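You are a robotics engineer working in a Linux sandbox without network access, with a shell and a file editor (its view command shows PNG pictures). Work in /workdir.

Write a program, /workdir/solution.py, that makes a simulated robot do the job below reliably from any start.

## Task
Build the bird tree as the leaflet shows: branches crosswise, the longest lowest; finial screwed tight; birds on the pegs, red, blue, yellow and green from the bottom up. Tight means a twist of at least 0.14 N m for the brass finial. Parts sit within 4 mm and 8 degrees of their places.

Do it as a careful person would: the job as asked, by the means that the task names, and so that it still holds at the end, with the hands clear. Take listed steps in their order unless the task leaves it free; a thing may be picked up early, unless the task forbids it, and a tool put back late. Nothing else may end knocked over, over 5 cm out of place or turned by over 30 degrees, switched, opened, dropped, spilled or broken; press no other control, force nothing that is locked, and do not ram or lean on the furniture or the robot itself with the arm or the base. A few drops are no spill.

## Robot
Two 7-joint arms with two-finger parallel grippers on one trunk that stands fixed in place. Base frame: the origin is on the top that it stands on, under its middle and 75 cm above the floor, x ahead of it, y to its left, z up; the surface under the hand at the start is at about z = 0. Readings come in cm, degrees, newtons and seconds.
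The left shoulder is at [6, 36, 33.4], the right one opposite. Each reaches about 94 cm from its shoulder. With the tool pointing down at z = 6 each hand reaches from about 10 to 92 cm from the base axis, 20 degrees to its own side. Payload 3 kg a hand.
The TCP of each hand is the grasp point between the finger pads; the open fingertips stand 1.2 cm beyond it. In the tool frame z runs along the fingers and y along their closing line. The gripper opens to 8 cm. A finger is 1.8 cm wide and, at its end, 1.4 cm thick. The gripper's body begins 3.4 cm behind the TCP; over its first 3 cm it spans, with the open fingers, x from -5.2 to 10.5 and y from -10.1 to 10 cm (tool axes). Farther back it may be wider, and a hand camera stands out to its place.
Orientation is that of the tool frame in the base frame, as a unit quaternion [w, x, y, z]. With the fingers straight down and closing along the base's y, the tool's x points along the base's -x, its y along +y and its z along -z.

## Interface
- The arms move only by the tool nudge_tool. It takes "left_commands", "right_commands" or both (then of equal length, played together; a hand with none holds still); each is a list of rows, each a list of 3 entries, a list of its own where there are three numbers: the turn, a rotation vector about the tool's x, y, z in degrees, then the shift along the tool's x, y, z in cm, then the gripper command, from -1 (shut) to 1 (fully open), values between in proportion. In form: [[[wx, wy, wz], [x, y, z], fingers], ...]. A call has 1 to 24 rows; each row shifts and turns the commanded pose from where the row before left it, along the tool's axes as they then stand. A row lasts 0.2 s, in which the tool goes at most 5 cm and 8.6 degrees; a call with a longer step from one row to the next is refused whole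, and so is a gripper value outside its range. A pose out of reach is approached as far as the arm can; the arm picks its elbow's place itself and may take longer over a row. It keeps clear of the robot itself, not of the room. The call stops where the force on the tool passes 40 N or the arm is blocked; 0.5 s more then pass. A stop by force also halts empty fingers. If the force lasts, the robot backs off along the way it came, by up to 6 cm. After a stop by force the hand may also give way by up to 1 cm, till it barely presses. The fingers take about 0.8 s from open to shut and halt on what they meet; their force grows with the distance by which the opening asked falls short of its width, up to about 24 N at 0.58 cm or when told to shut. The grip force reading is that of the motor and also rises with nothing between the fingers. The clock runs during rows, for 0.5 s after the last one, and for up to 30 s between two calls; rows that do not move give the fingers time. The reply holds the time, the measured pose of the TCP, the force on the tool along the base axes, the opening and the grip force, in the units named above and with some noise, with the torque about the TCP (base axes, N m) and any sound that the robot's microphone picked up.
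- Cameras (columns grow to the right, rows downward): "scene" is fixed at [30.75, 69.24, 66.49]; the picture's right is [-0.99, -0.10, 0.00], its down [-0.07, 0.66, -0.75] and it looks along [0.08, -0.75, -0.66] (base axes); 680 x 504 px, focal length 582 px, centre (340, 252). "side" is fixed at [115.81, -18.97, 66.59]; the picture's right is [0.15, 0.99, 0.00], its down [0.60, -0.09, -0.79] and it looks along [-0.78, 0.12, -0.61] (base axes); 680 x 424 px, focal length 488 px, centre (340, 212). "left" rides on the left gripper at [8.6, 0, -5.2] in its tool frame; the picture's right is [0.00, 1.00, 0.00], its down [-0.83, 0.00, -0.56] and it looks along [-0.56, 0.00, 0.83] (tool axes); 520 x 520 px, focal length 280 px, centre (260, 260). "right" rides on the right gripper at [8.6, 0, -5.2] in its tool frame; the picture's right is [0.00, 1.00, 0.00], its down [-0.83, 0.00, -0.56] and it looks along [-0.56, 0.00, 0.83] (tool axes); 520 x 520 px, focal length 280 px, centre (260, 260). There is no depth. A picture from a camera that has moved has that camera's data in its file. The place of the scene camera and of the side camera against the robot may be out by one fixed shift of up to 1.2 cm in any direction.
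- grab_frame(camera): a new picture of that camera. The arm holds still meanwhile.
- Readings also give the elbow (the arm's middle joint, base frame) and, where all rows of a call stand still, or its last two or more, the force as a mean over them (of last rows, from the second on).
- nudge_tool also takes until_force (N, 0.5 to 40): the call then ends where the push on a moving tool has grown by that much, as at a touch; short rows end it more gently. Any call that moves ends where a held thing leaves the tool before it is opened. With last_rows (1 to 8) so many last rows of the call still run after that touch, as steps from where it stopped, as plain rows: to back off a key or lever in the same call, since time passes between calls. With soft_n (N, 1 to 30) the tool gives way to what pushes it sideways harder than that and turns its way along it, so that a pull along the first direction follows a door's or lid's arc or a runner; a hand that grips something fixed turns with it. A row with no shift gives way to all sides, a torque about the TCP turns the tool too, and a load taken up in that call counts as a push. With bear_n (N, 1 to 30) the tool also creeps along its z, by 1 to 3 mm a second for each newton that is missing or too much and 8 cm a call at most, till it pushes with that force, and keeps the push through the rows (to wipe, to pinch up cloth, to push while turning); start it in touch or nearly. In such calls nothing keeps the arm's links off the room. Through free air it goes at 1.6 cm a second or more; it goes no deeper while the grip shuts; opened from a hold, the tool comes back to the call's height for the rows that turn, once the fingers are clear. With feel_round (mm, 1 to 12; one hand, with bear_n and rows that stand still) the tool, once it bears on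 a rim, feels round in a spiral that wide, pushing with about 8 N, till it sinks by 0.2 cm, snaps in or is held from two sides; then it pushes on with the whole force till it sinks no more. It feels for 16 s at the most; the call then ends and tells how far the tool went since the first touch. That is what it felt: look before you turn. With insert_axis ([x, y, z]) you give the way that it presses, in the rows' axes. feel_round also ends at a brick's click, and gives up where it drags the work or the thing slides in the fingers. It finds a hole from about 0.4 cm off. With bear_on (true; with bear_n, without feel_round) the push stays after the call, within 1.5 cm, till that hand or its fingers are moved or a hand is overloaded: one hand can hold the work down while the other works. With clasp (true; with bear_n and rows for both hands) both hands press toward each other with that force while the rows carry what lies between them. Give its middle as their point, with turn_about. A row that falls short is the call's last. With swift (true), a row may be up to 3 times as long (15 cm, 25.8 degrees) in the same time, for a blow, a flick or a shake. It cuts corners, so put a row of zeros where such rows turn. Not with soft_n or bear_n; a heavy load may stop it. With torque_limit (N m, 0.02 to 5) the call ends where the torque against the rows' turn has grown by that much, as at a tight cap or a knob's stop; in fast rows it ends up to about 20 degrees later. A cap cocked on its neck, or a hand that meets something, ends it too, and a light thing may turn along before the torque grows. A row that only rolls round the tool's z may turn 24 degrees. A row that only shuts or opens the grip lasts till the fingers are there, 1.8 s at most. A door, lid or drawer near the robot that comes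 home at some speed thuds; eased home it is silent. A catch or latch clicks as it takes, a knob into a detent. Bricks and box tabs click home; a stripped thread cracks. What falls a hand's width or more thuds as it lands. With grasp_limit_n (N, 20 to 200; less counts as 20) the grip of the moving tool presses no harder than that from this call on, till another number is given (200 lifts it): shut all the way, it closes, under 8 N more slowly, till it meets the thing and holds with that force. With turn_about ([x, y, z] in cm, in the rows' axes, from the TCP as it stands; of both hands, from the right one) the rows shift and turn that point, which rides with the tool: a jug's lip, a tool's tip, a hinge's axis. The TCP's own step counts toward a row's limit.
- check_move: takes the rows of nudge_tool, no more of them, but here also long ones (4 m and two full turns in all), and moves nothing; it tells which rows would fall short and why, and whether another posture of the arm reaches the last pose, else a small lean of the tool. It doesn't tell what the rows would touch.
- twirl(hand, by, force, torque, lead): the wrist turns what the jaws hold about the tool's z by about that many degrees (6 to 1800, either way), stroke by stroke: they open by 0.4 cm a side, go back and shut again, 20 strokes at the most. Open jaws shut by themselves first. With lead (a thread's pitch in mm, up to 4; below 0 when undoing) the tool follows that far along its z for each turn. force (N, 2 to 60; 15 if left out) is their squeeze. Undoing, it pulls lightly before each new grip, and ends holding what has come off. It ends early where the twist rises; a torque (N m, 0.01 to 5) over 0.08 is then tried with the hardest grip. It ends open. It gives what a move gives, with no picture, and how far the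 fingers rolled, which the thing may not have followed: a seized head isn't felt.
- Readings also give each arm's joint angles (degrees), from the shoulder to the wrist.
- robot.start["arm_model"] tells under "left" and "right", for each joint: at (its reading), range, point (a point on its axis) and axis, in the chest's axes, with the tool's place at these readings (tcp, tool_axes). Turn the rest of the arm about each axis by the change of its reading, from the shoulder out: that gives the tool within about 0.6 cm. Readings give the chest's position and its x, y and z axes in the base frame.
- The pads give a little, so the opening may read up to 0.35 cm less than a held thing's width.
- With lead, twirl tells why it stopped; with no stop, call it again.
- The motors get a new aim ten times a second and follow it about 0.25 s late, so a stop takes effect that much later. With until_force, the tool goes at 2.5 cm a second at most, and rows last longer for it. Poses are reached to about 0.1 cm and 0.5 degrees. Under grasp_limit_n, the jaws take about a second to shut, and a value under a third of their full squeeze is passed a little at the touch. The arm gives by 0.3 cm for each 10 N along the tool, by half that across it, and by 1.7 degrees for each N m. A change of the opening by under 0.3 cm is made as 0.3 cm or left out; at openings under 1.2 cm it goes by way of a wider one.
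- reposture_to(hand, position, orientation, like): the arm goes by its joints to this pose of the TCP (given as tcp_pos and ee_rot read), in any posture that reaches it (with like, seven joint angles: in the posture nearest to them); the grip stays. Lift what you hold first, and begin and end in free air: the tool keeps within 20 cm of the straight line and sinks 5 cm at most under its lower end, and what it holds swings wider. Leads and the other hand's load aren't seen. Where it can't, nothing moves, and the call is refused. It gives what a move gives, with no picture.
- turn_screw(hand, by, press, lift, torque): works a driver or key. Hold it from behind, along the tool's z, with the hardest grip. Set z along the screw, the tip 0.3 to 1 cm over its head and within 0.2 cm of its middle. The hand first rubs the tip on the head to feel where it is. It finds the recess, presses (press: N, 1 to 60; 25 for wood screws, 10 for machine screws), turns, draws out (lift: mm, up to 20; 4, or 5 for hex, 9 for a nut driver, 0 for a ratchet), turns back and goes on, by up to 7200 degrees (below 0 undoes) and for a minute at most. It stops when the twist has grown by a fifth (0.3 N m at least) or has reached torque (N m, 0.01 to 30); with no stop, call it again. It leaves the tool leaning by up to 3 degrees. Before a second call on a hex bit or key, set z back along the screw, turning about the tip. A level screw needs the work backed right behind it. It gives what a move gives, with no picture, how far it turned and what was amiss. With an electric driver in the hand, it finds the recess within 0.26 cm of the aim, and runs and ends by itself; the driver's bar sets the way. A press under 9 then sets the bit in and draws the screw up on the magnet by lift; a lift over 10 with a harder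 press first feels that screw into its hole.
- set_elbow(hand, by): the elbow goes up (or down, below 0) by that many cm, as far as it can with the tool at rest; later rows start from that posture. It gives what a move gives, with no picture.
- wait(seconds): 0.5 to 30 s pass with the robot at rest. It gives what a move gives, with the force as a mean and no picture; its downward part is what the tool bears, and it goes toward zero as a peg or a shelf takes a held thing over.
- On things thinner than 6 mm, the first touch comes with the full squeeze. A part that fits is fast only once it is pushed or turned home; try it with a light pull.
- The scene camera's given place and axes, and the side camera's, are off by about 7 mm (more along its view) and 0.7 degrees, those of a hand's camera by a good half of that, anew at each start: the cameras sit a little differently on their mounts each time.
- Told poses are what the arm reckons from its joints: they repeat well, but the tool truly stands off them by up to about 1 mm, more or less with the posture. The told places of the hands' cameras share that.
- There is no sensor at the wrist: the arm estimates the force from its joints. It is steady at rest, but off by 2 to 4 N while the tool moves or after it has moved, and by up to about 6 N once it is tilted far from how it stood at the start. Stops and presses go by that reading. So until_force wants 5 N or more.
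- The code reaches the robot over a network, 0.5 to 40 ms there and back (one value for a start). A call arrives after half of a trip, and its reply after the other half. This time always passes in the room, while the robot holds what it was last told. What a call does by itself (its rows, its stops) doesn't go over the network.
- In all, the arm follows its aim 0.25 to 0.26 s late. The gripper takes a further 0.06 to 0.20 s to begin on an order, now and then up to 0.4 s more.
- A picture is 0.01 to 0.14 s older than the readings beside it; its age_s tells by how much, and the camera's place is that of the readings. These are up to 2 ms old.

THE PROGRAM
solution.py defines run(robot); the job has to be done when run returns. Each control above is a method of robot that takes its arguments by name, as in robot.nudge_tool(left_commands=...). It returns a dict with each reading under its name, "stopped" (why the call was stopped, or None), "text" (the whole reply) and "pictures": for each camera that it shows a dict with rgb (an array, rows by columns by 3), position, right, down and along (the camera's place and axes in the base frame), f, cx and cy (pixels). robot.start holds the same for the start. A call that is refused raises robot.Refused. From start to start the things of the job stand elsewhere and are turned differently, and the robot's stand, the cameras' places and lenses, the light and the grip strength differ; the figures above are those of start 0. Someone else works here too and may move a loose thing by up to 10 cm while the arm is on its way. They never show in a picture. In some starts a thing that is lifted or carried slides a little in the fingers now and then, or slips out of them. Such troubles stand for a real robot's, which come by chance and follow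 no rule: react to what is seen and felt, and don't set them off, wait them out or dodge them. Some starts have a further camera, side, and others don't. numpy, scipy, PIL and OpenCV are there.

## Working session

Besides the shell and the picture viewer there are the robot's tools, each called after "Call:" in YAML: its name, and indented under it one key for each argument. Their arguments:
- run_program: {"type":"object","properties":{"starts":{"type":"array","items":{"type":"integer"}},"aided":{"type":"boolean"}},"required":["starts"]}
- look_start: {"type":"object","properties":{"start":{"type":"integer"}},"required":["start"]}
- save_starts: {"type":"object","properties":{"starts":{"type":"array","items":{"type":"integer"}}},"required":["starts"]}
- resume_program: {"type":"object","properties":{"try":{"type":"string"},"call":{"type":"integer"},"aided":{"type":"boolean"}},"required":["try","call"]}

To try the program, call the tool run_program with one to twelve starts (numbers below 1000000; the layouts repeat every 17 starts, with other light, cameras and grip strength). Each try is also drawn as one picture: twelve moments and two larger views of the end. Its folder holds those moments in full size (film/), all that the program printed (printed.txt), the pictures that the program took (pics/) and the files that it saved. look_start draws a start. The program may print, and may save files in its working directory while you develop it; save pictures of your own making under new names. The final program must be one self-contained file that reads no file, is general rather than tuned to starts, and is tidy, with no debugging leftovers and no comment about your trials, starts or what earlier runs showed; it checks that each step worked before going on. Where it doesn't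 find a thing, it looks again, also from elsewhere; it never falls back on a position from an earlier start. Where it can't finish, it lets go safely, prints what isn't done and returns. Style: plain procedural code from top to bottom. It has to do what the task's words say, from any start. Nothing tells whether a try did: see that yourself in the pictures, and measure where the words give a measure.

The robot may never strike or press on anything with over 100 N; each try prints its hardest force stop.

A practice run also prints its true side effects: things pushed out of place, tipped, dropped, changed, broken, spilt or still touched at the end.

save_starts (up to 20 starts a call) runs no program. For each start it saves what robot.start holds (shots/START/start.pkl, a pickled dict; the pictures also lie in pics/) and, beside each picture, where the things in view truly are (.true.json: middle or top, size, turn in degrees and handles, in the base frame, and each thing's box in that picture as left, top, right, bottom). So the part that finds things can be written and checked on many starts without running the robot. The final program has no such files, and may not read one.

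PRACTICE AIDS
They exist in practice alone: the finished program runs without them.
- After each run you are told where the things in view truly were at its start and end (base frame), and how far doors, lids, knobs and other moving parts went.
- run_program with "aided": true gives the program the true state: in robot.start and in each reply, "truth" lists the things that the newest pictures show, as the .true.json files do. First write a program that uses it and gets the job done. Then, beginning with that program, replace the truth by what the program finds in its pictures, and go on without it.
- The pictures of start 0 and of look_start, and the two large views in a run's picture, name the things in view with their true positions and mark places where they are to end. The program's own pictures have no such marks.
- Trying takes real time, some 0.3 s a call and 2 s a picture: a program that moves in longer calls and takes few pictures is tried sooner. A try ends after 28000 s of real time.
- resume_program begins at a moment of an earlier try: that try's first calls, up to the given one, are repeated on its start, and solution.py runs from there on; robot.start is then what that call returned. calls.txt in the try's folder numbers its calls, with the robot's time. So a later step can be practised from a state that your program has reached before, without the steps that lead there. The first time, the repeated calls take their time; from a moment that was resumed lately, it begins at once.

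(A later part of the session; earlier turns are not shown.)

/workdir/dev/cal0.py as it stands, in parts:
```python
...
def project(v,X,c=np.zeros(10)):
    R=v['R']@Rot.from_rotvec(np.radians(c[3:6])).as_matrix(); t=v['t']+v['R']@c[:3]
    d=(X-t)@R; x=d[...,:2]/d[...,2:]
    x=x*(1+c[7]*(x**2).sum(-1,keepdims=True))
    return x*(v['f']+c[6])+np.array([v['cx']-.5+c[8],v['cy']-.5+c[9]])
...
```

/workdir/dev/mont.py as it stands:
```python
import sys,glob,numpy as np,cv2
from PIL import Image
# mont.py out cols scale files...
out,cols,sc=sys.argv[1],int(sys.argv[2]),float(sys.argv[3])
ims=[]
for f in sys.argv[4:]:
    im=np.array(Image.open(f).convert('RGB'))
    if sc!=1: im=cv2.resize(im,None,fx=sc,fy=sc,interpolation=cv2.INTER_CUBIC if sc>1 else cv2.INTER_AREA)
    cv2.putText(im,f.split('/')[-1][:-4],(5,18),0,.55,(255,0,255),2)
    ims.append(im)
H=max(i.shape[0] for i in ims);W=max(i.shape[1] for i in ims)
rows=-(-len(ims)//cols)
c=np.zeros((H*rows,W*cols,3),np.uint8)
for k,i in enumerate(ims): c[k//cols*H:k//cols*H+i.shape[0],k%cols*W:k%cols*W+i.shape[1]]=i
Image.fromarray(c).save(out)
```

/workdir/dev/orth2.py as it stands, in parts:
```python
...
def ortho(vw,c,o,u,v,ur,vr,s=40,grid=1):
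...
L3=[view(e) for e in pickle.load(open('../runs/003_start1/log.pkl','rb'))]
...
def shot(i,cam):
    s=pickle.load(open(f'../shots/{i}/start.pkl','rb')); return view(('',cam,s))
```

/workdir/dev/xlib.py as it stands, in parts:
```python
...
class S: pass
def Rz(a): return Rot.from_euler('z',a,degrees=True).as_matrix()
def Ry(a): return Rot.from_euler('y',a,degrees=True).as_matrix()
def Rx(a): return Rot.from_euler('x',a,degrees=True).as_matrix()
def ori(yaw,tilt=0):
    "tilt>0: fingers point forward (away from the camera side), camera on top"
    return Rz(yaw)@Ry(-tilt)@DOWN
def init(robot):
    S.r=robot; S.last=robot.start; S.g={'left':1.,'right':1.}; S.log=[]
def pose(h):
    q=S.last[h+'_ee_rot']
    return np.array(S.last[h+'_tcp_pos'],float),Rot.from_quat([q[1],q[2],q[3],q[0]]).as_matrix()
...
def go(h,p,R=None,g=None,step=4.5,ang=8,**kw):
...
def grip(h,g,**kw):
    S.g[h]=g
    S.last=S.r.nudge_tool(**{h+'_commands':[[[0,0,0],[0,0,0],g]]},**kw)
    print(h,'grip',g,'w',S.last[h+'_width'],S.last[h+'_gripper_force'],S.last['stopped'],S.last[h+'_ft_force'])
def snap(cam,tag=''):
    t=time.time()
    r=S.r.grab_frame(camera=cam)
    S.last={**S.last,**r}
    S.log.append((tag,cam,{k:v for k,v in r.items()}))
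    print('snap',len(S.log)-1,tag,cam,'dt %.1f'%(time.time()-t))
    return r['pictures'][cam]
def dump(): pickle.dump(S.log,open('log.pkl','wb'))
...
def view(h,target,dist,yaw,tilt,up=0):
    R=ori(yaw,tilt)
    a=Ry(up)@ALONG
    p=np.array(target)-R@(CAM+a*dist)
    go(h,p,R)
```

View /workdir/dev/o.png

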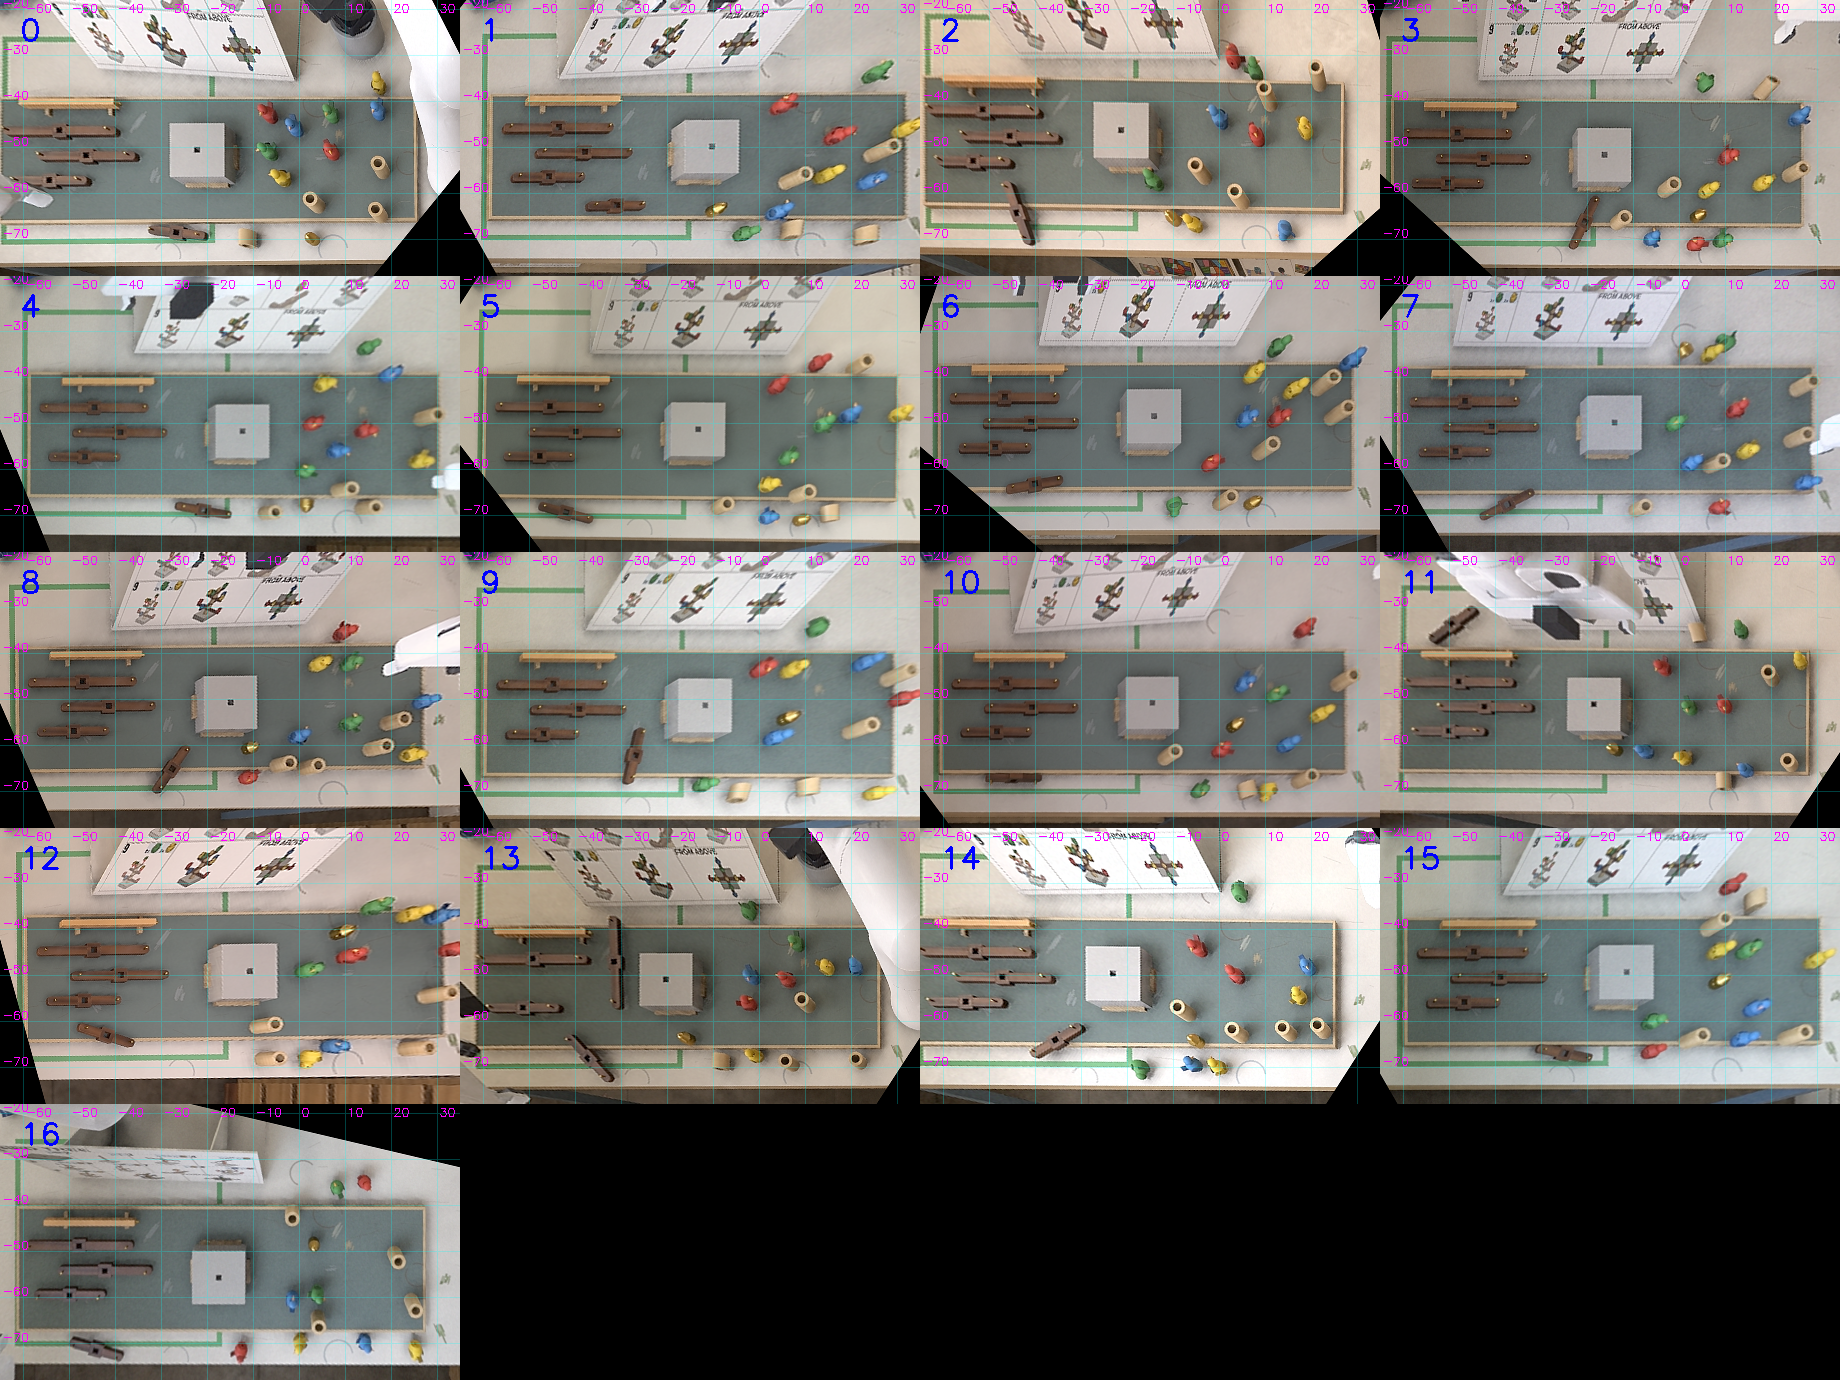

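```bash
cd /workdir/dev; cat > t.py <<'E'
from orth2 import *
sd=shot(1,'side'); z=np.zeros(10)
obs=[(L3[5],c,0,(237/1.5,343/1.5)),(L3[5],c,1,(757/1.5,378/1.5)),(L3[5],c,2,(222/1.5,738/1.5)),(L3[6],c,0,(291/1.5,347/1.5)),(L3[7],c,0,(103/1.5,343/1.5)),(L3[2],cr,1,(313,49)),
 (sd,z,2,(476,63)),(sd,z,0,(423,206)),(sd,z,3,(322,18)),(sd,z,1,(282,137))]
def corners(p):
    x,y,yaw,lean,W,H,z0=p; a=np.radians(yaw);l=np.radians(lean)
    u=np.array([-np.sin(a),np.cos(a),0]);n=np.array([np.cos(a),np.sin(a),0]);up=-n*np.sin(l)+np.array([0,0,np.cos(l)])
    o=np.array([x,y,z0]); return np.array([o+u*W/2,o-u*W/2,o+u*W/2+up*H,o-u*W/2+up*H]),o,u,up
s=least_squares(lambda p:np.concatenate([(project(v,corners(p)[0][k],cc)-px)*(1 if cc is not z else .3) for v,cc,k,px in obs]),[34,-24,3,28,42,30,0])
print(s.x.round(2),s.fun.round(1)); C,o,u,up=corners(s.x);print(C.round(1))
Image.fromarray(np.hstack([ortho(L3[7],c,o,u,up,(-23,23),(-2,36),19,2),ortho(L3[5],c,o,u,up,(-23,23),(-2,36),19,2)])).save('o.png')
E
python3 t.py; cd ..; cat > dev/e4.py <<'E'
def rep(h,p,R,like=None):
    q=Rot.from_matrix(R).as_quat()
    kw={} if like is None else {'like':like}
    S.last=S.r.reposture_to(hand=h,position=list(p),orientation=[q[3],q[0],q[1],q[2]],**kw)
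    print('rep',S.last[h+'_tcp_pos'],S.last[h+'_joint angles'],S.last['stopped'],S.last['time'])
def still(h,n=1): return [[[0,0,0],[0,0,0],S.g[h]]]*n
def feel(h,mm,N,axis=(0,0,-1)):
    p,R=pose(h)
    S.last=S.r.nudge_tool(**{h+'_commands':still(h,2)},bear_n=N,feel_round=mm,insert_axis=(R.T@np.array(axis,float)).tolist())
    print('feel',S.last[h+'_tcp_pos'],S.last[h+'_ft_force'],S.last['time'],S.last['stopped'],[l for l in S.last['text'].split('\n') if not l.startswith(('left_','right_','chest','time'))])
def run(robot):
    init(robot)
    h='right'
    go('left',[52.5,5,20],ori(-90,0))
    R=ori(-90,0)
    go(h,[43,-49,20],R)
    grip(h,0)
    go(h,[41.7,-49,8],R); snap(h)
    go(h,[41.7,-49,2.6],R); snap(h)
    grip(h,-1); snap(h)
    go(h,[46,-49,16],R); snap(h)
    R2=Rx(90)@R
    go(h,[52.47,-30,16],R2); snap(h)
    go(h,[52.47,-17.05,10],R2); snap(h)
    view('left',[52.5,-17,5],17,-90,15); snap('left')
    go(h,[52.47,-17.05,8],R2,until_force=6,step=.5); snap(h); snap('left')
    feel(h,3,15); snap('left')
    go(h,[*pose(h)[0][:2],5],until_force=25,step=.5); snap('left')
    print(S.last['text'])
    grip(h,1); snap('left');snap(h)
    go(h,[52.5,-30,10]); snap(h); snap('left'); snap('scene');snap('side')
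    dump()
E
cat dev/xlib.py dev/e4.py > solution.py
```

```text
[ 34.28 -24.57   2.67  29.49  41.86  30.13   0.27] [ 0.   1.3 -0.6 -0.8  0.9  0.2 -0.1 -1.4 -0.9  0.9 -0.3 -0.2 -0.1  0.5
 -1.2  0.2 -1.1 -0.2 -0.6  0.4]
[[ 33.3  -3.7   0.3]
 [ 35.3 -45.5   0.3]
 [ 18.5  -4.4  26.5]
 [ 20.4 -46.2  26.5]]
```

View /workdir/dev/o.png

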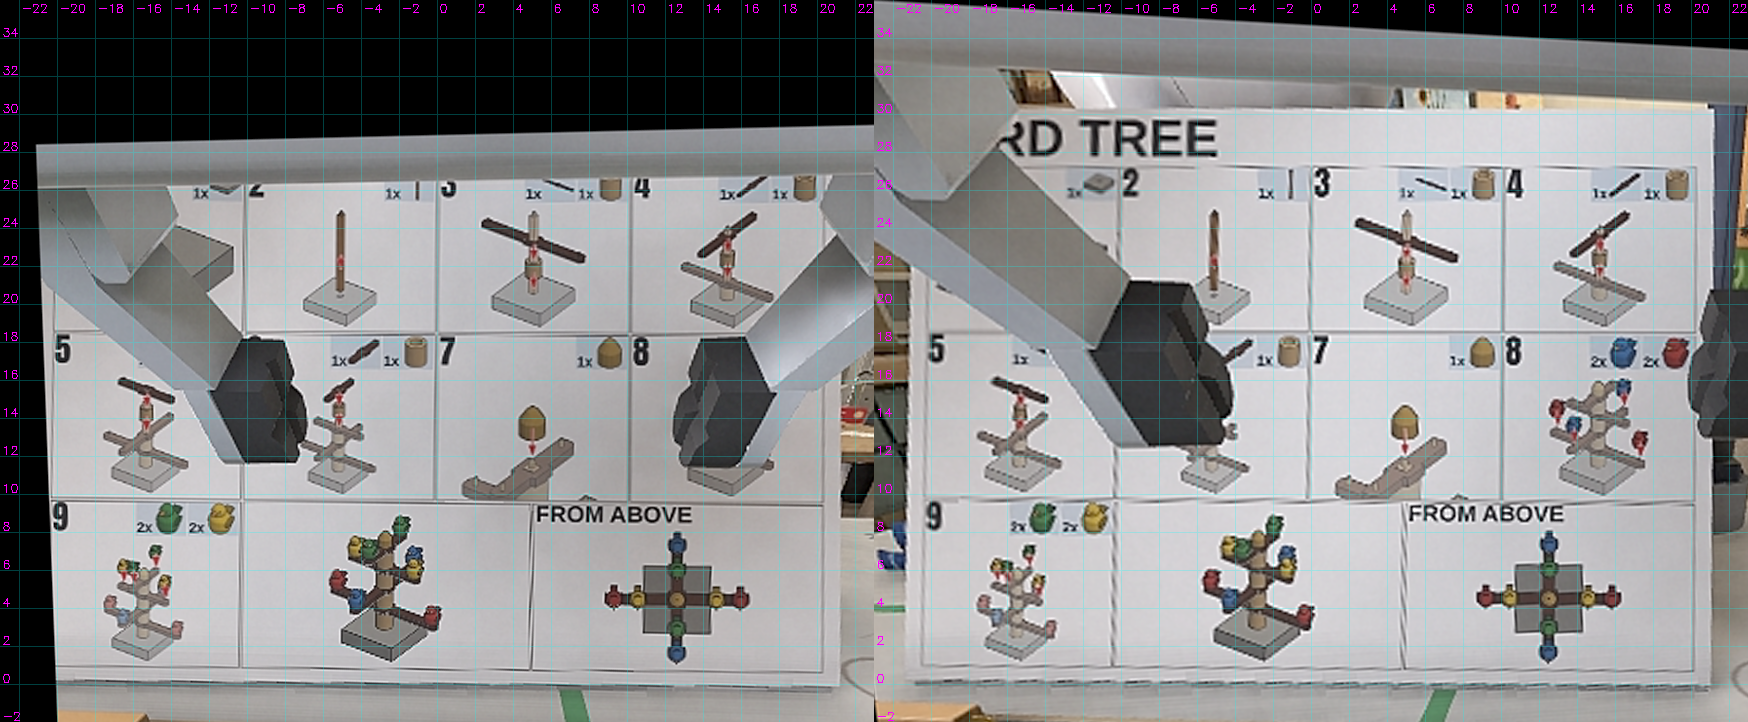

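Call:
run_program:
  starts: [1]

```text
start 1: the program ran to its end; ended at 40 s after 32 calls; force stops 0; side effects: none; picture: runs/006_start1/film.png
truly, at the start (base frame, cm): square tree stem middle [41.7, -44.0, 2.5], turned -103.0 degrees; wooden spacer middle [68.6, 2.6, 1.4], turned -96.0 degrees; perching bird middle [43.0, -0.5, 3.1], turned -18.0 degrees; perching bird middle [49.2, 9.9, 3.1], turned 157.0 degrees; perching bird middle [58.6, 17.4, 3.1], turned 49.0 degrees; wooden spacer middle [58.4, 1.5, 2.8], turned -32.0 degrees; long branch middle [52.3, -41.5, 2.2], turned 90.0 degrees; perching bird middle [65.8, -1.8, 3.1], turned -89.0 degrees; longest branch middle [47.0, -47.0, 2.2], turned 90.0 degrees; wooden spacer middle [69.7, 18.1, 1.4], turned 90.0 degrees; perching bird middle [57.8, 7.7, 3.1], turned -150.0 degrees; perching bird middle [47.6, 24.8, 3.1], turned 45.0 degrees; perching bird middle [35.7, 20.1, 1.9], turned -60.0 degrees; wooden spacer middle [52.7, 19.2, 2.8], turned 35.0 degrees; shortest branch middle [63.6, -34.7, 2.2], turned 90.0 degrees; perching bird middle [69.3, -7.6, 1.9], turned -180.0 degrees
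truly, at the end (base frame, cm): square tree stem middle [42.0, -44.0, 2.5], turned -103.0 degrees; wooden spacer middle [68.6, 2.6, 1.4], turned -96.0 degrees; perching bird middle [43.0, -0.4, 3.1], turned -18.0 degrees; perching bird middle [49.2, 9.9, 3.1], turned 157.0 degrees; perching bird middle [58.6, 17.4, 3.1], turned 49.0 degrees; wooden spacer middle [58.3, 1.5, 2.8], turned -32.0 degrees; long branch middle [52.1, -41.5, 2.2], turned 90.0 degrees; perching bird middle [65.7, -1.8, 3.1], turned -90.0 degrees; longest branch middle [46.8, -47.0, 2.2], turned 90.0 degrees; wooden spacer middle [69.7, 18.1, 1.4], turned 90.0 degrees; perching bird middle [57.8, 7.7, 3.1], turned -150.0 degrees; perching bird middle [47.6, 24.8, 3.1], turned 45.0 degrees; perching bird middle [35.7, 20.1, 1.9], turned -60.0 degrees; wooden spacer middle [52.7, 19.2, 2.8], turned 34.0 degrees; shortest branch middle [63.4, -34.7, 2.2], turned 90.0 degrees; perching bird middle [69.3, -7.6, 1.9], turned -180.0 degrees
9.3, -14.0, 10.5, 156.0, 4.5, 38.0, 67.4] pics [] dt 2.2
right grip 0 w 4.0 0.1 None [-0.6, 0.5, -0.2]
right go [ 41.7 -49.    8. ] err [ 0.03 -0.07 -0.03] 0.23 F [-0.6, 0.3, 0.4] w 4.0 q [-30.5, 6.6, 9.3, 159.3, -5.1, 13.9, 73.6] pics [] dt 0.9
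snap 0  right dt 0.5
right go [ 41.7 -49.    2.6] err [-0.03 -0.02  0.05] 0.16 F [2.2, -1.4, 0.5] w 4.0 q [-25.7, 18.1, 2.9, 156.8, -11.8, 5.1, 78.9] pics [] dt 0.8
snap 1  right dt 0.4
right grip -1 w 3.46 25.8 None [4.7, -1.8, 2.0]
snap 2  right dt 0.5
STOP stopped in row 3 (right hand): the held thing left the tool; the commanded pose is now the measured one
right go [ 46 -49  16] err [-2.22  0.08 -6.7 ] 0.26 F [-0.4, -0.2, 1.9] w 0.0 q [-30.1, 6.0, 10.5, 156.0, -2.9, 18.2, 73.1] pics [] dt 3.8
snap 3  right dt 0.5
right go [ 52.47 -30.    16.  ] err [ 0.01 -0.03  0.11] 0.16 F [3.5, -1.9, 2.4] w 0.0 q [-45.6, 33.9, 27.6, 127.5, 63.8, 85.4, 25.5] pics [] dt 2.2
snap 4  right dt 0.5
right go [ 52.47 -17.05  10.  ] err [-0.03  0.07 -0.1 ] 0.19 F [1.3, -2.6, 1.0] w 0.0 q [-34.5, 44.3, 32.2, 127.1, 74.2, 71.8, 17.8] pics [] dt 1.2
snap 5  right dt 0.5
left go [ 52.5  -13.79  13.32] err [-0.02 -0.1   0.07] 0.26 F [0.6, 0.4, 0.0] w 7.99 q [27.9, 34.8, 19.1, 105.5, 0.2, 31.1, -47.6] pics [] dt 1.2
snap 6  left dt 0.8
STOP stopped in row 3 (right hand): the force on the tool changed by as much as was asked; the commanded pose now lies on the row's line, as far along as the tool got
right go [ 52.47 -17.05   8.  ] err [0.   0.01 1.18] 0.0 F [0.9, -2.0, 2.9] w 0.0 q [-34.1, 45.3, 31.7, 126.5, 73.9, 71.4, 17.4] pics [] dt 2.7
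snap 7  right dt 0.5
snap 8  left dt 0.5
feel [52.66, -17.02, 9.11] [0.0, -2.7, 6.1] 35.4 None ["right joints allow a turn about the tool's z of: [100.0, -270.0]", 'the right tool went since the first touch: [0.17, 0.04, -0.03]']
snap 9  left dt 0.6
STOP stopped in row 3 (right hand): the force on the tool changed by as much as was asked; the commanded pose now lies on the row's line, as far along as the tool got
right go [ 52.66 -17.02   5.  ] err [ 0.06 -0.02  4.05] 0.65 F [0.0, -3.9, 5.4] w 0.0 q [-33.2, 44.9, 31.1, 126.1, 74.0, 71.1, 18.1] pics [] dt 4.2
snap 10  left dt 0.4
taken
right grip 1 w 7.99 0.0 None [0.4, -1.6, 0.0]
snap 11  left dt 0.5
snap 12  right dt 0.4
right go [ 52.5 -30.   10. ] err [-0.16  0.07 -0.31] 1.23 F [-1.7, -1.0, -0.4] w 7.99 q [-41.6, 43.1, 23.2, 123.4, 62.5, 82.8, 21.0] pics [] dt 2.3
snap 13  right dt 0.4
snap 14  left dt 0.3
snap 15  scene dt 0.5
snap 16  side dt 0.5
```

```bash
cd /workdir; P=runs/006_start1/pics; F=($(ls $P/*.png | grep -v 000_)); python3 dev/mont.py dev/o.png 4 0.8 ${F[@]:0:4} ${F[6]} ${F[8]} ${F[9]} ${F[10]}
```

```text
(no output)
```

View /workdir/dev/o.png

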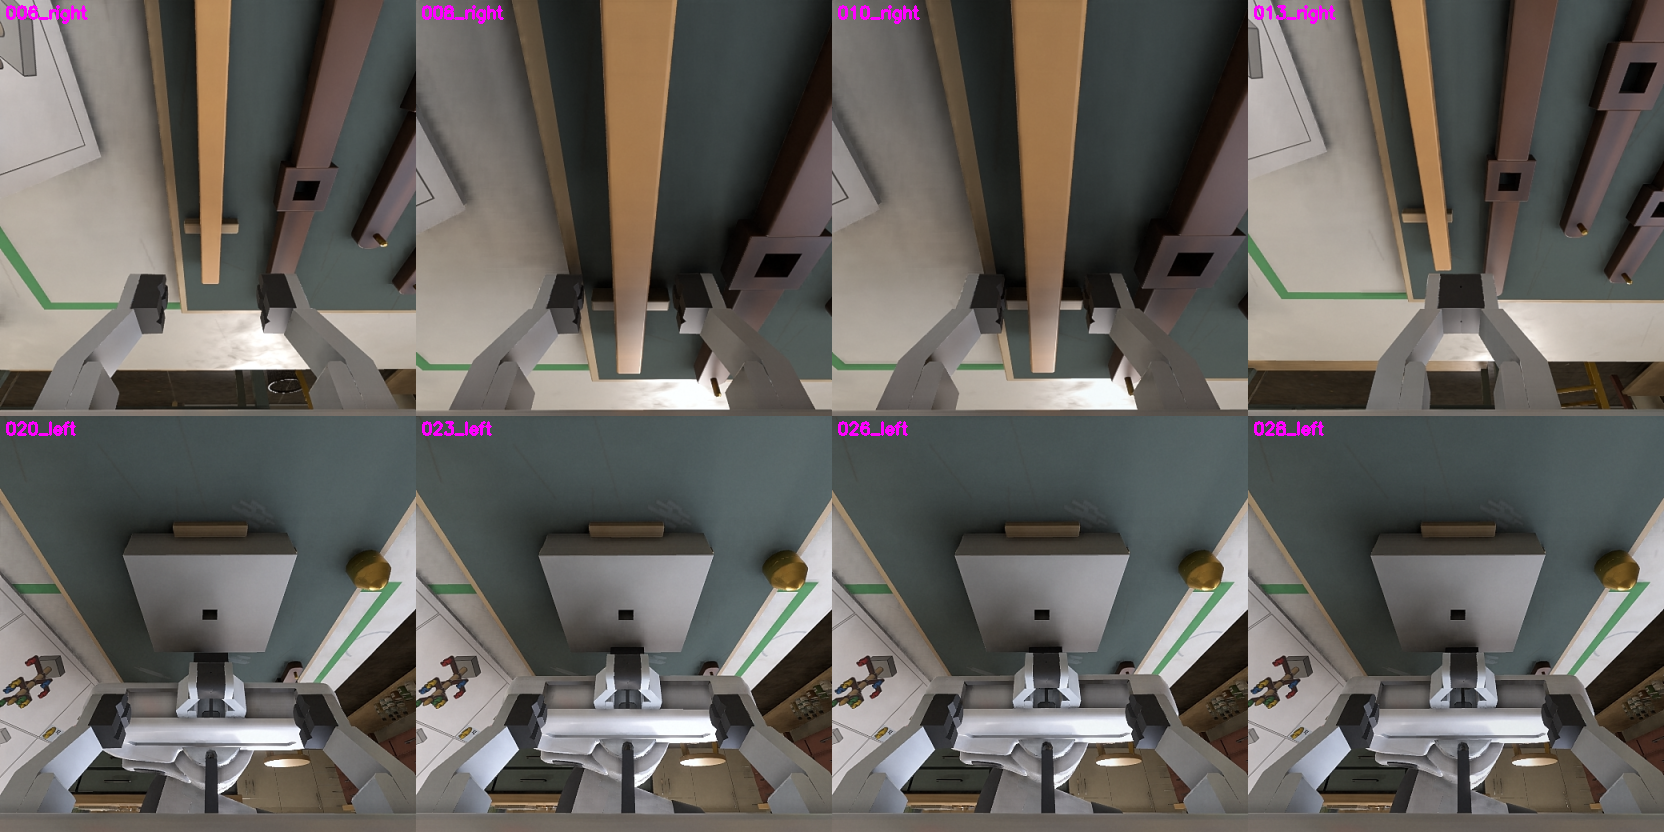

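```bash
cd /workdir; cat >> dev/xlib.py <<'E'
def rep(h,p,R,like=None):
    q=Rot.from_matrix(R).as_quat()
    kw={} if like is None else {'like':like}
    S.last=S.r.reposture_to(hand=h,position=list(p),orientation=[q[3],q[0],q[1],q[2]],**kw)
    print('rep',S.last[h+'_tcp_pos'],S.last[h+'_joint angles'],S.last['stopped'],S.last['time'])
def still(h,n=1): return [[[0,0,0],[0,0,0],S.g[h]]]*n
def extra(): return [l for l in S.last['text'].split('\n') if not l.startswith(('left_','right_','chest','time','left joints','right joints'))]
def feel(h,mm,N,axis=(0,0,-1)):
    p,R=pose(h)
    S.last=S.r.nudge_tool(**{h+'_commands':still(h,2)},bear_n=N,feel_round=mm,insert_axis=(R.T@np.array(axis,float)).tolist())
    print('feel',S.last[h+'_tcp_pos'],S.last[h+'_ft_force'],S.last['time'],S.last['stopped'],extra())
E
sed -i "s/    print(h,'go',.*/    print(h[0],'go',np.round(p,2),'err',np.round(p2-p,2),round(np.degrees(Rot.from_matrix(R2.T@R).magnitude()),2),'F',S.last[h+'_ft_force'],'w',S.last[h+'_width'],'t',S.last['time'])/; s/    print('snap',.*/    print('snap',len(S.log)-1,end='; ')/" dev/xlib.py
cat > dev/e4.py <<'E'
def run(robot):
    init(robot)
    h='right'
    go('left',[52.5,5,20],ori(-90,0))
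    R=Ry(10)@ori(-90,0)
    go(h,[43,-44,20],R)
    grip(h,-.2)
    go(h,[42.7,-44,8],R)
    go(h,[41.7,-44,2.7],R); snap(h)
    grip(h,-1); snap(h)
    go(h,[46,-44,16],R); snap(h)
    R2=Rx(90)@ori(-90,0)
    go(h,[52.47,-30,20],R2); snap(h)
    go(h,[52.47,-17.05,15],R2); snap(h)
    go('left',[52.5,-10,8],ori(-90,20)); snap('left')
    go(h,[52.47,-17.05,12.5],R2,until_force=6,step=.5); snap(h); snap('left')
    feel(h,3,15); snap('left')
    go(h,[*pose(h)[0][:2],10.5],until_force=25,step=.5); snap('left')
    grip(h,1); snap('left');snap(h)
    go(h,[52.5,-30,12]); snap(h); snap('left'); snap('scene');snap('side')
    dump()
E
cat dev/xlib.py dev/e4.py > solution.py
```

```text
(no output)
```

Call:
run_program:
  starts: [1]

```text
start 1: the program ran to its end; ended at 32 s after 31 calls; force stops 1, the hardest at 40 N; side effects: none; picture: runs/007_start1/film.png
truly, at the start (base frame, cm): square tree stem middle [41.7, -44.0, 2.5], turned -103.0 degrees; wooden spacer middle [68.6, 2.6, 1.4], turned -96.0 degrees; perching bird middle [43.0, -0.5, 3.1], turned -18.0 degrees; perching bird middle [49.2, 9.9, 3.1], turned 157.0 degrees; perching bird middle [58.6, 17.4, 3.1], turned 49.0 degrees; wooden spacer middle [58.4, 1.5, 2.8], turned -32.0 degrees; long branch middle [52.3, -41.5, 2.2], turned 90.0 degrees; perching bird middle [65.8, -1.8, 3.1], turned -89.0 degrees; longest branch middle [47.0, -47.0, 2.2], turned 90.0 degrees; wooden spacer middle [69.7, 18.1, 1.4], turned 90.0 degrees; perching bird middle [57.8, 7.7, 3.1], turned -150.0 degrees; perching bird middle [47.6, 24.8, 3.1], turned 45.0 degrees; perching bird middle [35.7, 20.1, 1.9], turned -60.0 degrees; wooden spacer middle [52.7, 19.2, 2.8], turned 35.0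 degrees; shortest branch middle [63.6, -34.7, 2.2], turned 90.0 degrees; perching bird middle [69.3, -7.6, 1.9], turned -180.0 degrees
truly, at the end (base frame, cm): square tree stem middle [52.5, -17.0, 11.8], turned 90.0 degrees; wooden spacer middle [68.6, 2.6, 1.4], turned -96.0 degrees; perching bird middle [43.0, -0.5, 3.1], turned -18.0 degrees; perching bird middle [49.2, 9.9, 3.1], turned 157.0 degrees; perching bird middle [58.6, 17.4, 3.1], turned 49.0 degrees; wooden spacer middle [58.4, 1.5, 2.8], turned -32.0 degrees; long branch middle [52.3, -41.5, 2.2], turned 90.0 degrees; perching bird middle [65.8, -1.8, 3.1], turned -89.0 degrees; longest branch middle [47.0, -47.0, 2.2], turned 90.0 degrees; wooden spacer middle [69.7, 18.1, 1.4], turned 90.0 degrees; perching bird middle [57.8, 7.7, 3.1], turned -150.0 degrees; perching bird middle [47.6, 24.8, 3.1], turned 45.0 degrees; perching bird middle [35.7, 20.1, 1.9], turned -60.0 degrees; wooden spacer middle [52.7, 19.2, 2.8], turned 35.0 degrees; shortest branch middle [63.6, -34.7, 2.2], turned 90.0 degrees; perching bird middle [69.3, -7.6, 1.9], turned -180.0 degrees
l go [52.5  5.  20. ] err [0.08 0.01 0.05] 0.2 F [2.0, 0.8, 0.9] w 7.99 t 3.0
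r go [ 43 -44  20] err [ 0.03 -0.03 -0.01] 0.1 F [-1.7, -0.1, 0.5] w 7.99 t 6.0
right grip -0.2 w 3.2 0.0 None [-1.7, 0.0, 0.5]
r go [ 42.7 -44.    8. ] err [-0.06  0.   -0.01] 0.1 F [0.1, -0.2, 0.2] w 3.2 t 8.2
STOP stopped in row 2 (right hand): the force on the tool passed its limit at 40 N (the readings are from after the stop); the commanded pose is now the measured one
r go [ 41.7 -44.    2.7] err [0.07 0.   0.23] 0.41 F [0.7, -1.8, 1.3] w 3.2 t 9.4
snap 0; right grip -1 w 1.15 25.5 None [0.8, -1.3, 0.8]
snap 1; r go [ 46 -44  16] err [0.05 0.03 0.1 ] 0.44 F [1.1, -1.7, 0.6] w 1.15 t 11.9
snap 2; r go [ 52.47 -30.    20.  ] err [ 0.05 -0.03 -0.06] 0.23 F [0.9, -1.7, 1.1] w 1.15 t 14.9
snap 3; r go [ 52.47 -17.05  15.  ] err [-0.13 -0.02 -0.14] 0.28 F [1.5, -0.1, 1.6] w 1.15 t 16.2
snap 4; l go [ 52.5 -10.    8. ] err [-0.07 -0.02 -0.01] 0.24 F [0.9, -0.2, -0.8] w 7.99 t 17.8
snap 5; STOP stopped in row 4 (right hand): the force on the tool changed by as much as was asked; the commanded pose now lies on the row's line, as far along as the tool got
r go [ 52.47 -17.05  12.5 ] err [0.04 0.03 1.5 ] 0.28 F [1.9, -1.1, 1.7] w 1.15 t 19.1
snap 6; snap 7; feel [52.62, -17.32, 11.73] [0.3, -2.1, 1.2] 27.3 stopped in row 2 (right hand): it sank and bears again, or is held from two sides; the commanded pose is now the measured one ['the right tool went since the first touch: [0.17, -0.27, -2.26]', 'stops so far: 1, the hardest at 40 N', 'stopped in row 2 (right hand): it sank and bears again, or is held from two sides; the commanded pose is now the measured one']
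snap 8; r go [ 52.62 -17.32  10.5 ] err [0.01 0.07 0.55] 0.47 F [-1.5, -2.3, 20.1] w 1.15 t 28.5
snap 9; right grip 1 w 7.99 0.0 None [-0.3, -1.2, 0.8]
snap 10; snap 11; r go [ 52.5 -30.   12. ] err [-0.04 -0.07 -0.51] 0.32 F [2.3, 0.3, 0.0] w 7.99 t 32.0
snap 12; snap 13; snap 14; snap 15;
```

```bash
cd /workdir; P=runs/007_start1/pics; F=($(ls $P/*.png | grep -v 000_)); python3 dev/mont.py dev/o.png 4 0.8 ${F[1]} ${F[3]} ${F[4]} ${F[5]} ${F[7]} ${F[11]} ${F[12]} ${F[13]}; tail -5 runs/007_start1/calls.txt
```

```text
27 32.0 s nudge_tool
28 32.0 s grab_frame
29 32.0 s grab_frame
30 32.0 s grab_frame
31 32.1 s grab_frame
```

View /workdir/dev/o.png

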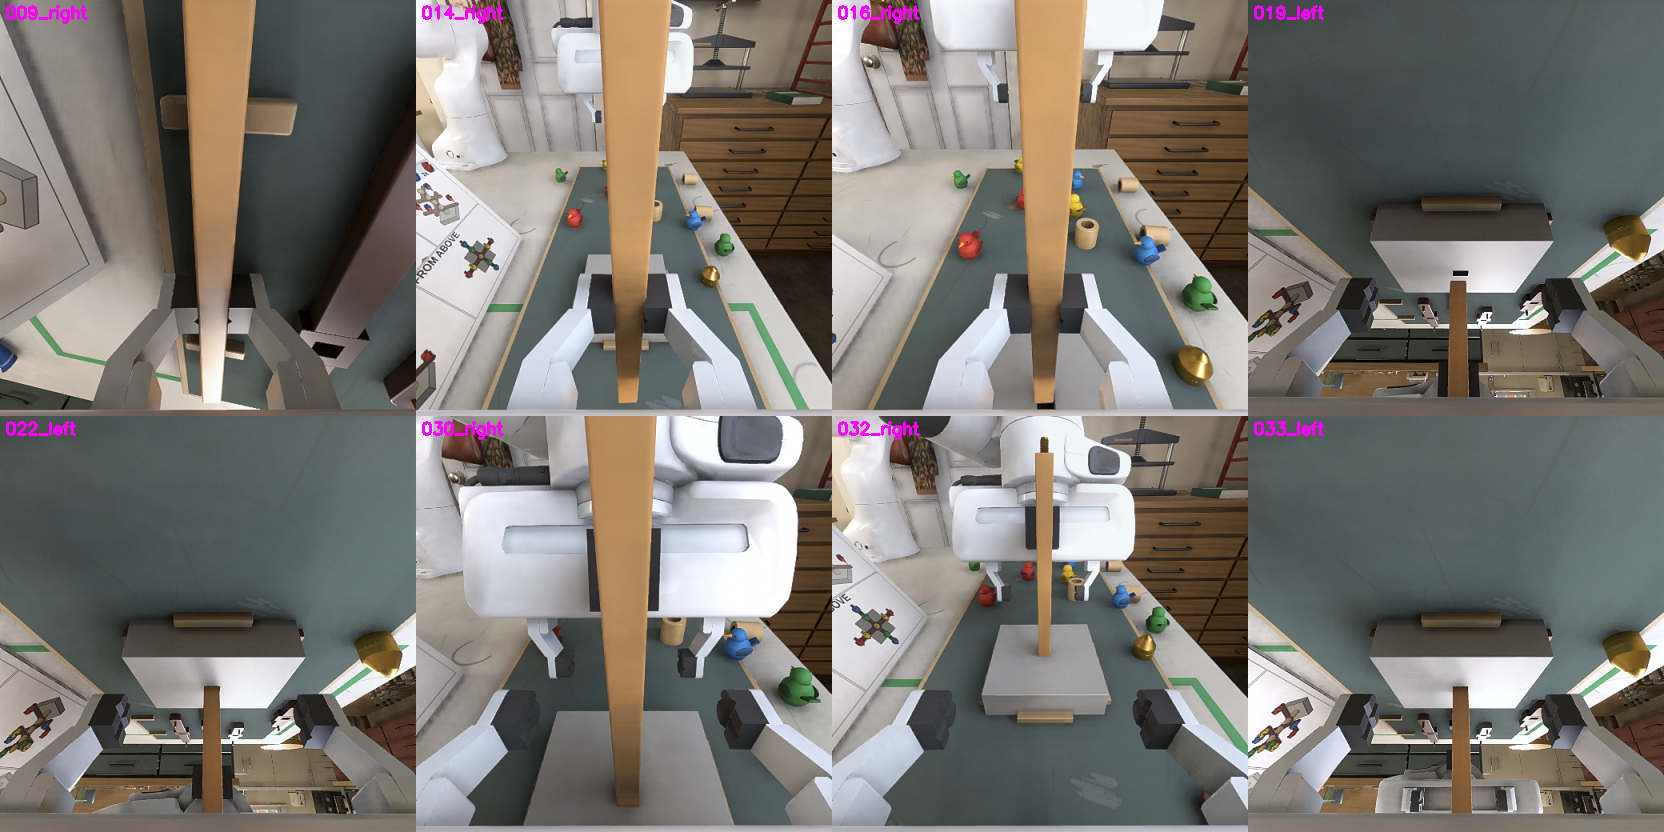

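```bash
cd /workdir; cat > dev/e5.py <<'E'
def run(robot):
    init(robot)
    C=np.array([52.5,-17,0])
    go('left',[52.5,2,14],ori(-90,0))
    go('right',[52.5,-36,24]); go('right',[50,-45,25],ori(-90,0))
    h='left'
    R=ori(-90,0)
    grip(h,.2)
    go(h,[58.4,1.5,14],R); go(h,[58.4,1.5,3.9],R); grip(h,-1); snap(h)
    go(h,[58.4,1.5,27],R); go(h,C+[.1,0,26],R); snap(h)
    go(h,C+[.1,0,21],R,until_force=6,step=.5); snap(h); print(extra())
    grip(h,.2); print(extra()); snap(h)
    go(h,C+[0,0,27],R); go(h,[52,10,25],R)
    h='right'
    R=ori(-90,-15)
    grip(h,-.1)
    go(h,[47,-44.3,10],R); go(h,[47,-44.3,2.7],R,until_force=8,step=1); snap(h); grip(h,-1); snap(h)
    go(h,[47,-44.3,26],R); snap(h)
    R=Rz(180)@R
    go(h,[52.5,-25,26],R);go(h,C+[0,-2.7,24],R); snap(h)
    go(h,C+[0,-2.7,23],R); snap(h)
    go(h,C+[0,-2.7,20.5],R,until_force=6,step=.3); snap(h)
    feel(h,3,8); snap(h)
    p=pose(h)[0]
    for d in [(0,0),(.05,0),(-.05,0),(.1,0),(-.1,0),(0,.1),(0,-.1),(.15,0),(-.15,0),(0,.2),(0,-.2)]:
        go(h,[p[0],p[1],23.2],R,step=1); go(h,[p[0]+d[0],p[1]+d[1],23.0],R,step=.1)
        print(d,end=' ');go(h,[p[0]+d[0],p[1]+d[1],21.0],R,step=.2,until_force=5); snap(h)
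    dump()
E
cat dev/xlib.py dev/e5.py > solution.py
```

```text
(no output)
```

Call:
resume_program:
  try: "007_start1"
  call: 31

```text
start 1: the program ran to its end; ended at 120 s after 78 calls; force stops 1, the hardest at 40 N; side effects: tree branch0 is still touched; picture: runs/008_start1/film.png
truly, at the start (base frame, cm): square tree stem middle [41.7, -44.0, 2.5], turned -103.0 degrees; wooden spacer middle [68.6, 2.6, 1.4], turned -96.0 degrees; perching bird middle [43.0, -0.5, 3.1], turned -18.0 degrees; perching bird middle [49.2, 9.9, 3.1], turned 157.0 degrees; perching bird middle [58.6, 17.4, 3.1], turned 49.0 degrees; wooden spacer middle [58.4, 1.5, 2.8], turned -32.0 degrees; long branch middle [52.3, -41.5, 2.2], turned 90.0 degrees; perching bird middle [65.8, -1.8, 3.1], turned -89.0 degrees; longest branch middle [47.0, -47.0, 2.2], turned 90.0 degrees; wooden spacer middle [69.7, 18.1, 1.4], turned 90.0 degrees; perching bird middle [57.8, 7.7, 3.1], turned -150.0 degrees; perching bird middle [47.6, 24.8, 3.1], turned 45.0 degrees; perching bird middle [35.7, 20.1, 1.9], turned -60.0 degrees; wooden spacer middle [52.7, 19.2, 2.8], turned 35.0 degrees; shortest branch middle [63.6, -34.7, 2.2], turned 90.0 degrees; perching bird middle [69.3, -7.6, 1.9], turned -180.0 degrees
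truly, at the end (base frame, cm): square tree stem middle [52.5, -17.0, 11.8], turned 90.0 degrees; wooden spacer middle [68.6, 2.6, 1.4], turned -96.0 degrees; perching bird middle [43.0, -0.5, 3.1], turned -18.0 degrees; perching bird middle [49.2, 9.9, 3.1], turned 157.0 degrees; perching bird middle [58.6, 17.4, 3.1], turned 49.0 degrees; wooden spacer middle [52.5, -17.0, 5.6], turned -77.0 degrees; long branch middle [52.3, -41.5, 2.2], turned 90.0 degrees; perching bird middle [65.8, -1.8, 3.1], turned -89.0 degrees; longest branch middle [52.5, -17.0, 20.1], turned -90.0 degrees; wooden spacer middle [69.7, 18.1, 1.4], turned 90.0 degrees; perching bird middle [57.8, 7.7, 3.1], turned -150.0 degrees; perching bird middle [47.6, 24.8, 3.1], turned 45.0 degrees; perching bird middle [35.7, 20.1, 1.9], turned -60.0 degrees; wooden spacer middle [52.7, 19.2, 2.8], turned 35.0 degrees; shortest branch middle [63.6, -34.7, 2.2], turned 90.0 degrees; perching bird middle [69.3, -7.6, 1.9], turned -180.0 degrees
49 -19.6   21.  ] err [-0.04  0.03  0.07] 0.41 F [0.5, -0.7, 0.7] w 1.73 t 97.9
snap 15; r go [ 52.59 -19.6   23.2 ] err [0.01 0.01 0.04] 0.11 F [0.6, -0.2, -0.5] w 1.73 t 99.0
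r go [ 52.59 -19.5   23.  ] err [-0.03  0.   -0.02] 0.2 F [0.9, -0.1, -1.2] w 1.73 t 100.1
(0, 0.1) STOP stopped in row 3 (right hand): the force on the tool changed by as much as was asked; the commanded pose now lies on the row's line, as far along as the tool got
r go [ 52.59 -19.5   21.  ] err [0.02 0.02 1.8 ] 0.09 F [-0.1, 0.8, 0.9] w 1.73 t 101.3
snap 16; r go [ 52.59 -19.6   23.2 ] err [-0.01 -0.06  0.02] 0.2 F [-0.2, -0.1, 1.4] w 1.73 t 102.0
r go [ 52.59 -19.7   23.  ] err [ 0.    0.03 -0.03] 0.4 F [-0.2, -0.5, 0.3] w 1.73 t 103.2
(0, -0.1) r go [ 52.59 -19.7   21.  ] err [-0.04  0.08  0.05] 0.2 F [1.6, -0.4, 1.3] w 1.73 t 105.7
snap 17; r go [ 52.59 -19.6   23.2 ] err [ 0.01 -0.02 -0.04] 0.11 F [0.4, -1.2, -0.8] w 1.73 t 106.8
r go [ 52.74 -19.6   23.  ] err [ 0.02 -0.05  0.08] 0.2 F [0.7, -1.1, 0.5] w 1.73 t 107.9
(0.15, 0) STOP stopped in row 3 (right hand): the force on the tool changed by as much as was asked; the commanded pose now lies on the row's line, as far along as the tool got
r go [ 52.74 -19.6   21.  ] err [ 0.05 -0.03  1.85] 0.2 F [-0.7, -0.4, 1.3] w 1.73 t 109.0
snap 18; r go [ 52.59 -19.6   23.2 ] err [ 0.02 -0.01  0.02] 0.75 F [-1.4, 0.3, 0.6] w 1.73 t 109.8
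r go [ 52.44 -19.6   23.  ] err [ 0.02  0.02 -0.01] 0.11 F [-0.5, 0.3, 1.2] w 1.73 t 110.9
(-0.15, 0) STOP stopped in row 4 (right hand): the force on the tool changed by as much as was asked; the commanded pose now lies on the row's line, as far along as the tool got
r go [ 52.44 -19.6   21.  ] err [-0.    0.06  1.79] 0.49 F [0.5, -0.3, 2.4] w 1.73 t 112.2
snap 19; r go [ 52.59 -19.6   23.2 ] err [-0.08 -0.02 -0.03] 0.11 F [-0.1, 0.5, 1.1] w 1.73 t 113.0
r go [ 52.59 -19.4   23.  ] err [ 0.04 -0.06  0.02] 0.2 F [-1.5, 0.4, 1.6] w 1.73 t 114.1
(0, 0.2) STOP stopped in row 4 (right hand): the force on the tool changed by as much as was asked; the commanded pose now lies on the row's line, as far along as the tool got
r go [ 52.59 -19.4   21.  ] err [0.1  0.   1.79] 0.2 F [-1.5, 0.7, 1.5] w 1.73 t 115.4
snap 20; r go [ 52.59 -19.6   23.2 ] err [-0.04 -0.03 -0.04] 0.38 F [-1.2, 0.3, -0.7] w 1.73 t 116.3
r go [ 52.59 -19.8   23.  ] err [ 0.03  0.01 -0.04] 0.09 F [-0.2, -0.2, -0.6] w 1.73 t 117.4
(0, -0.2) r go [ 52.59 -19.8   21.  ] err [-0.01  0.01  0.01] 0.11 F [-1.3, -0.5, 0.9] w 1.73 t 119.9
snap 21;
```

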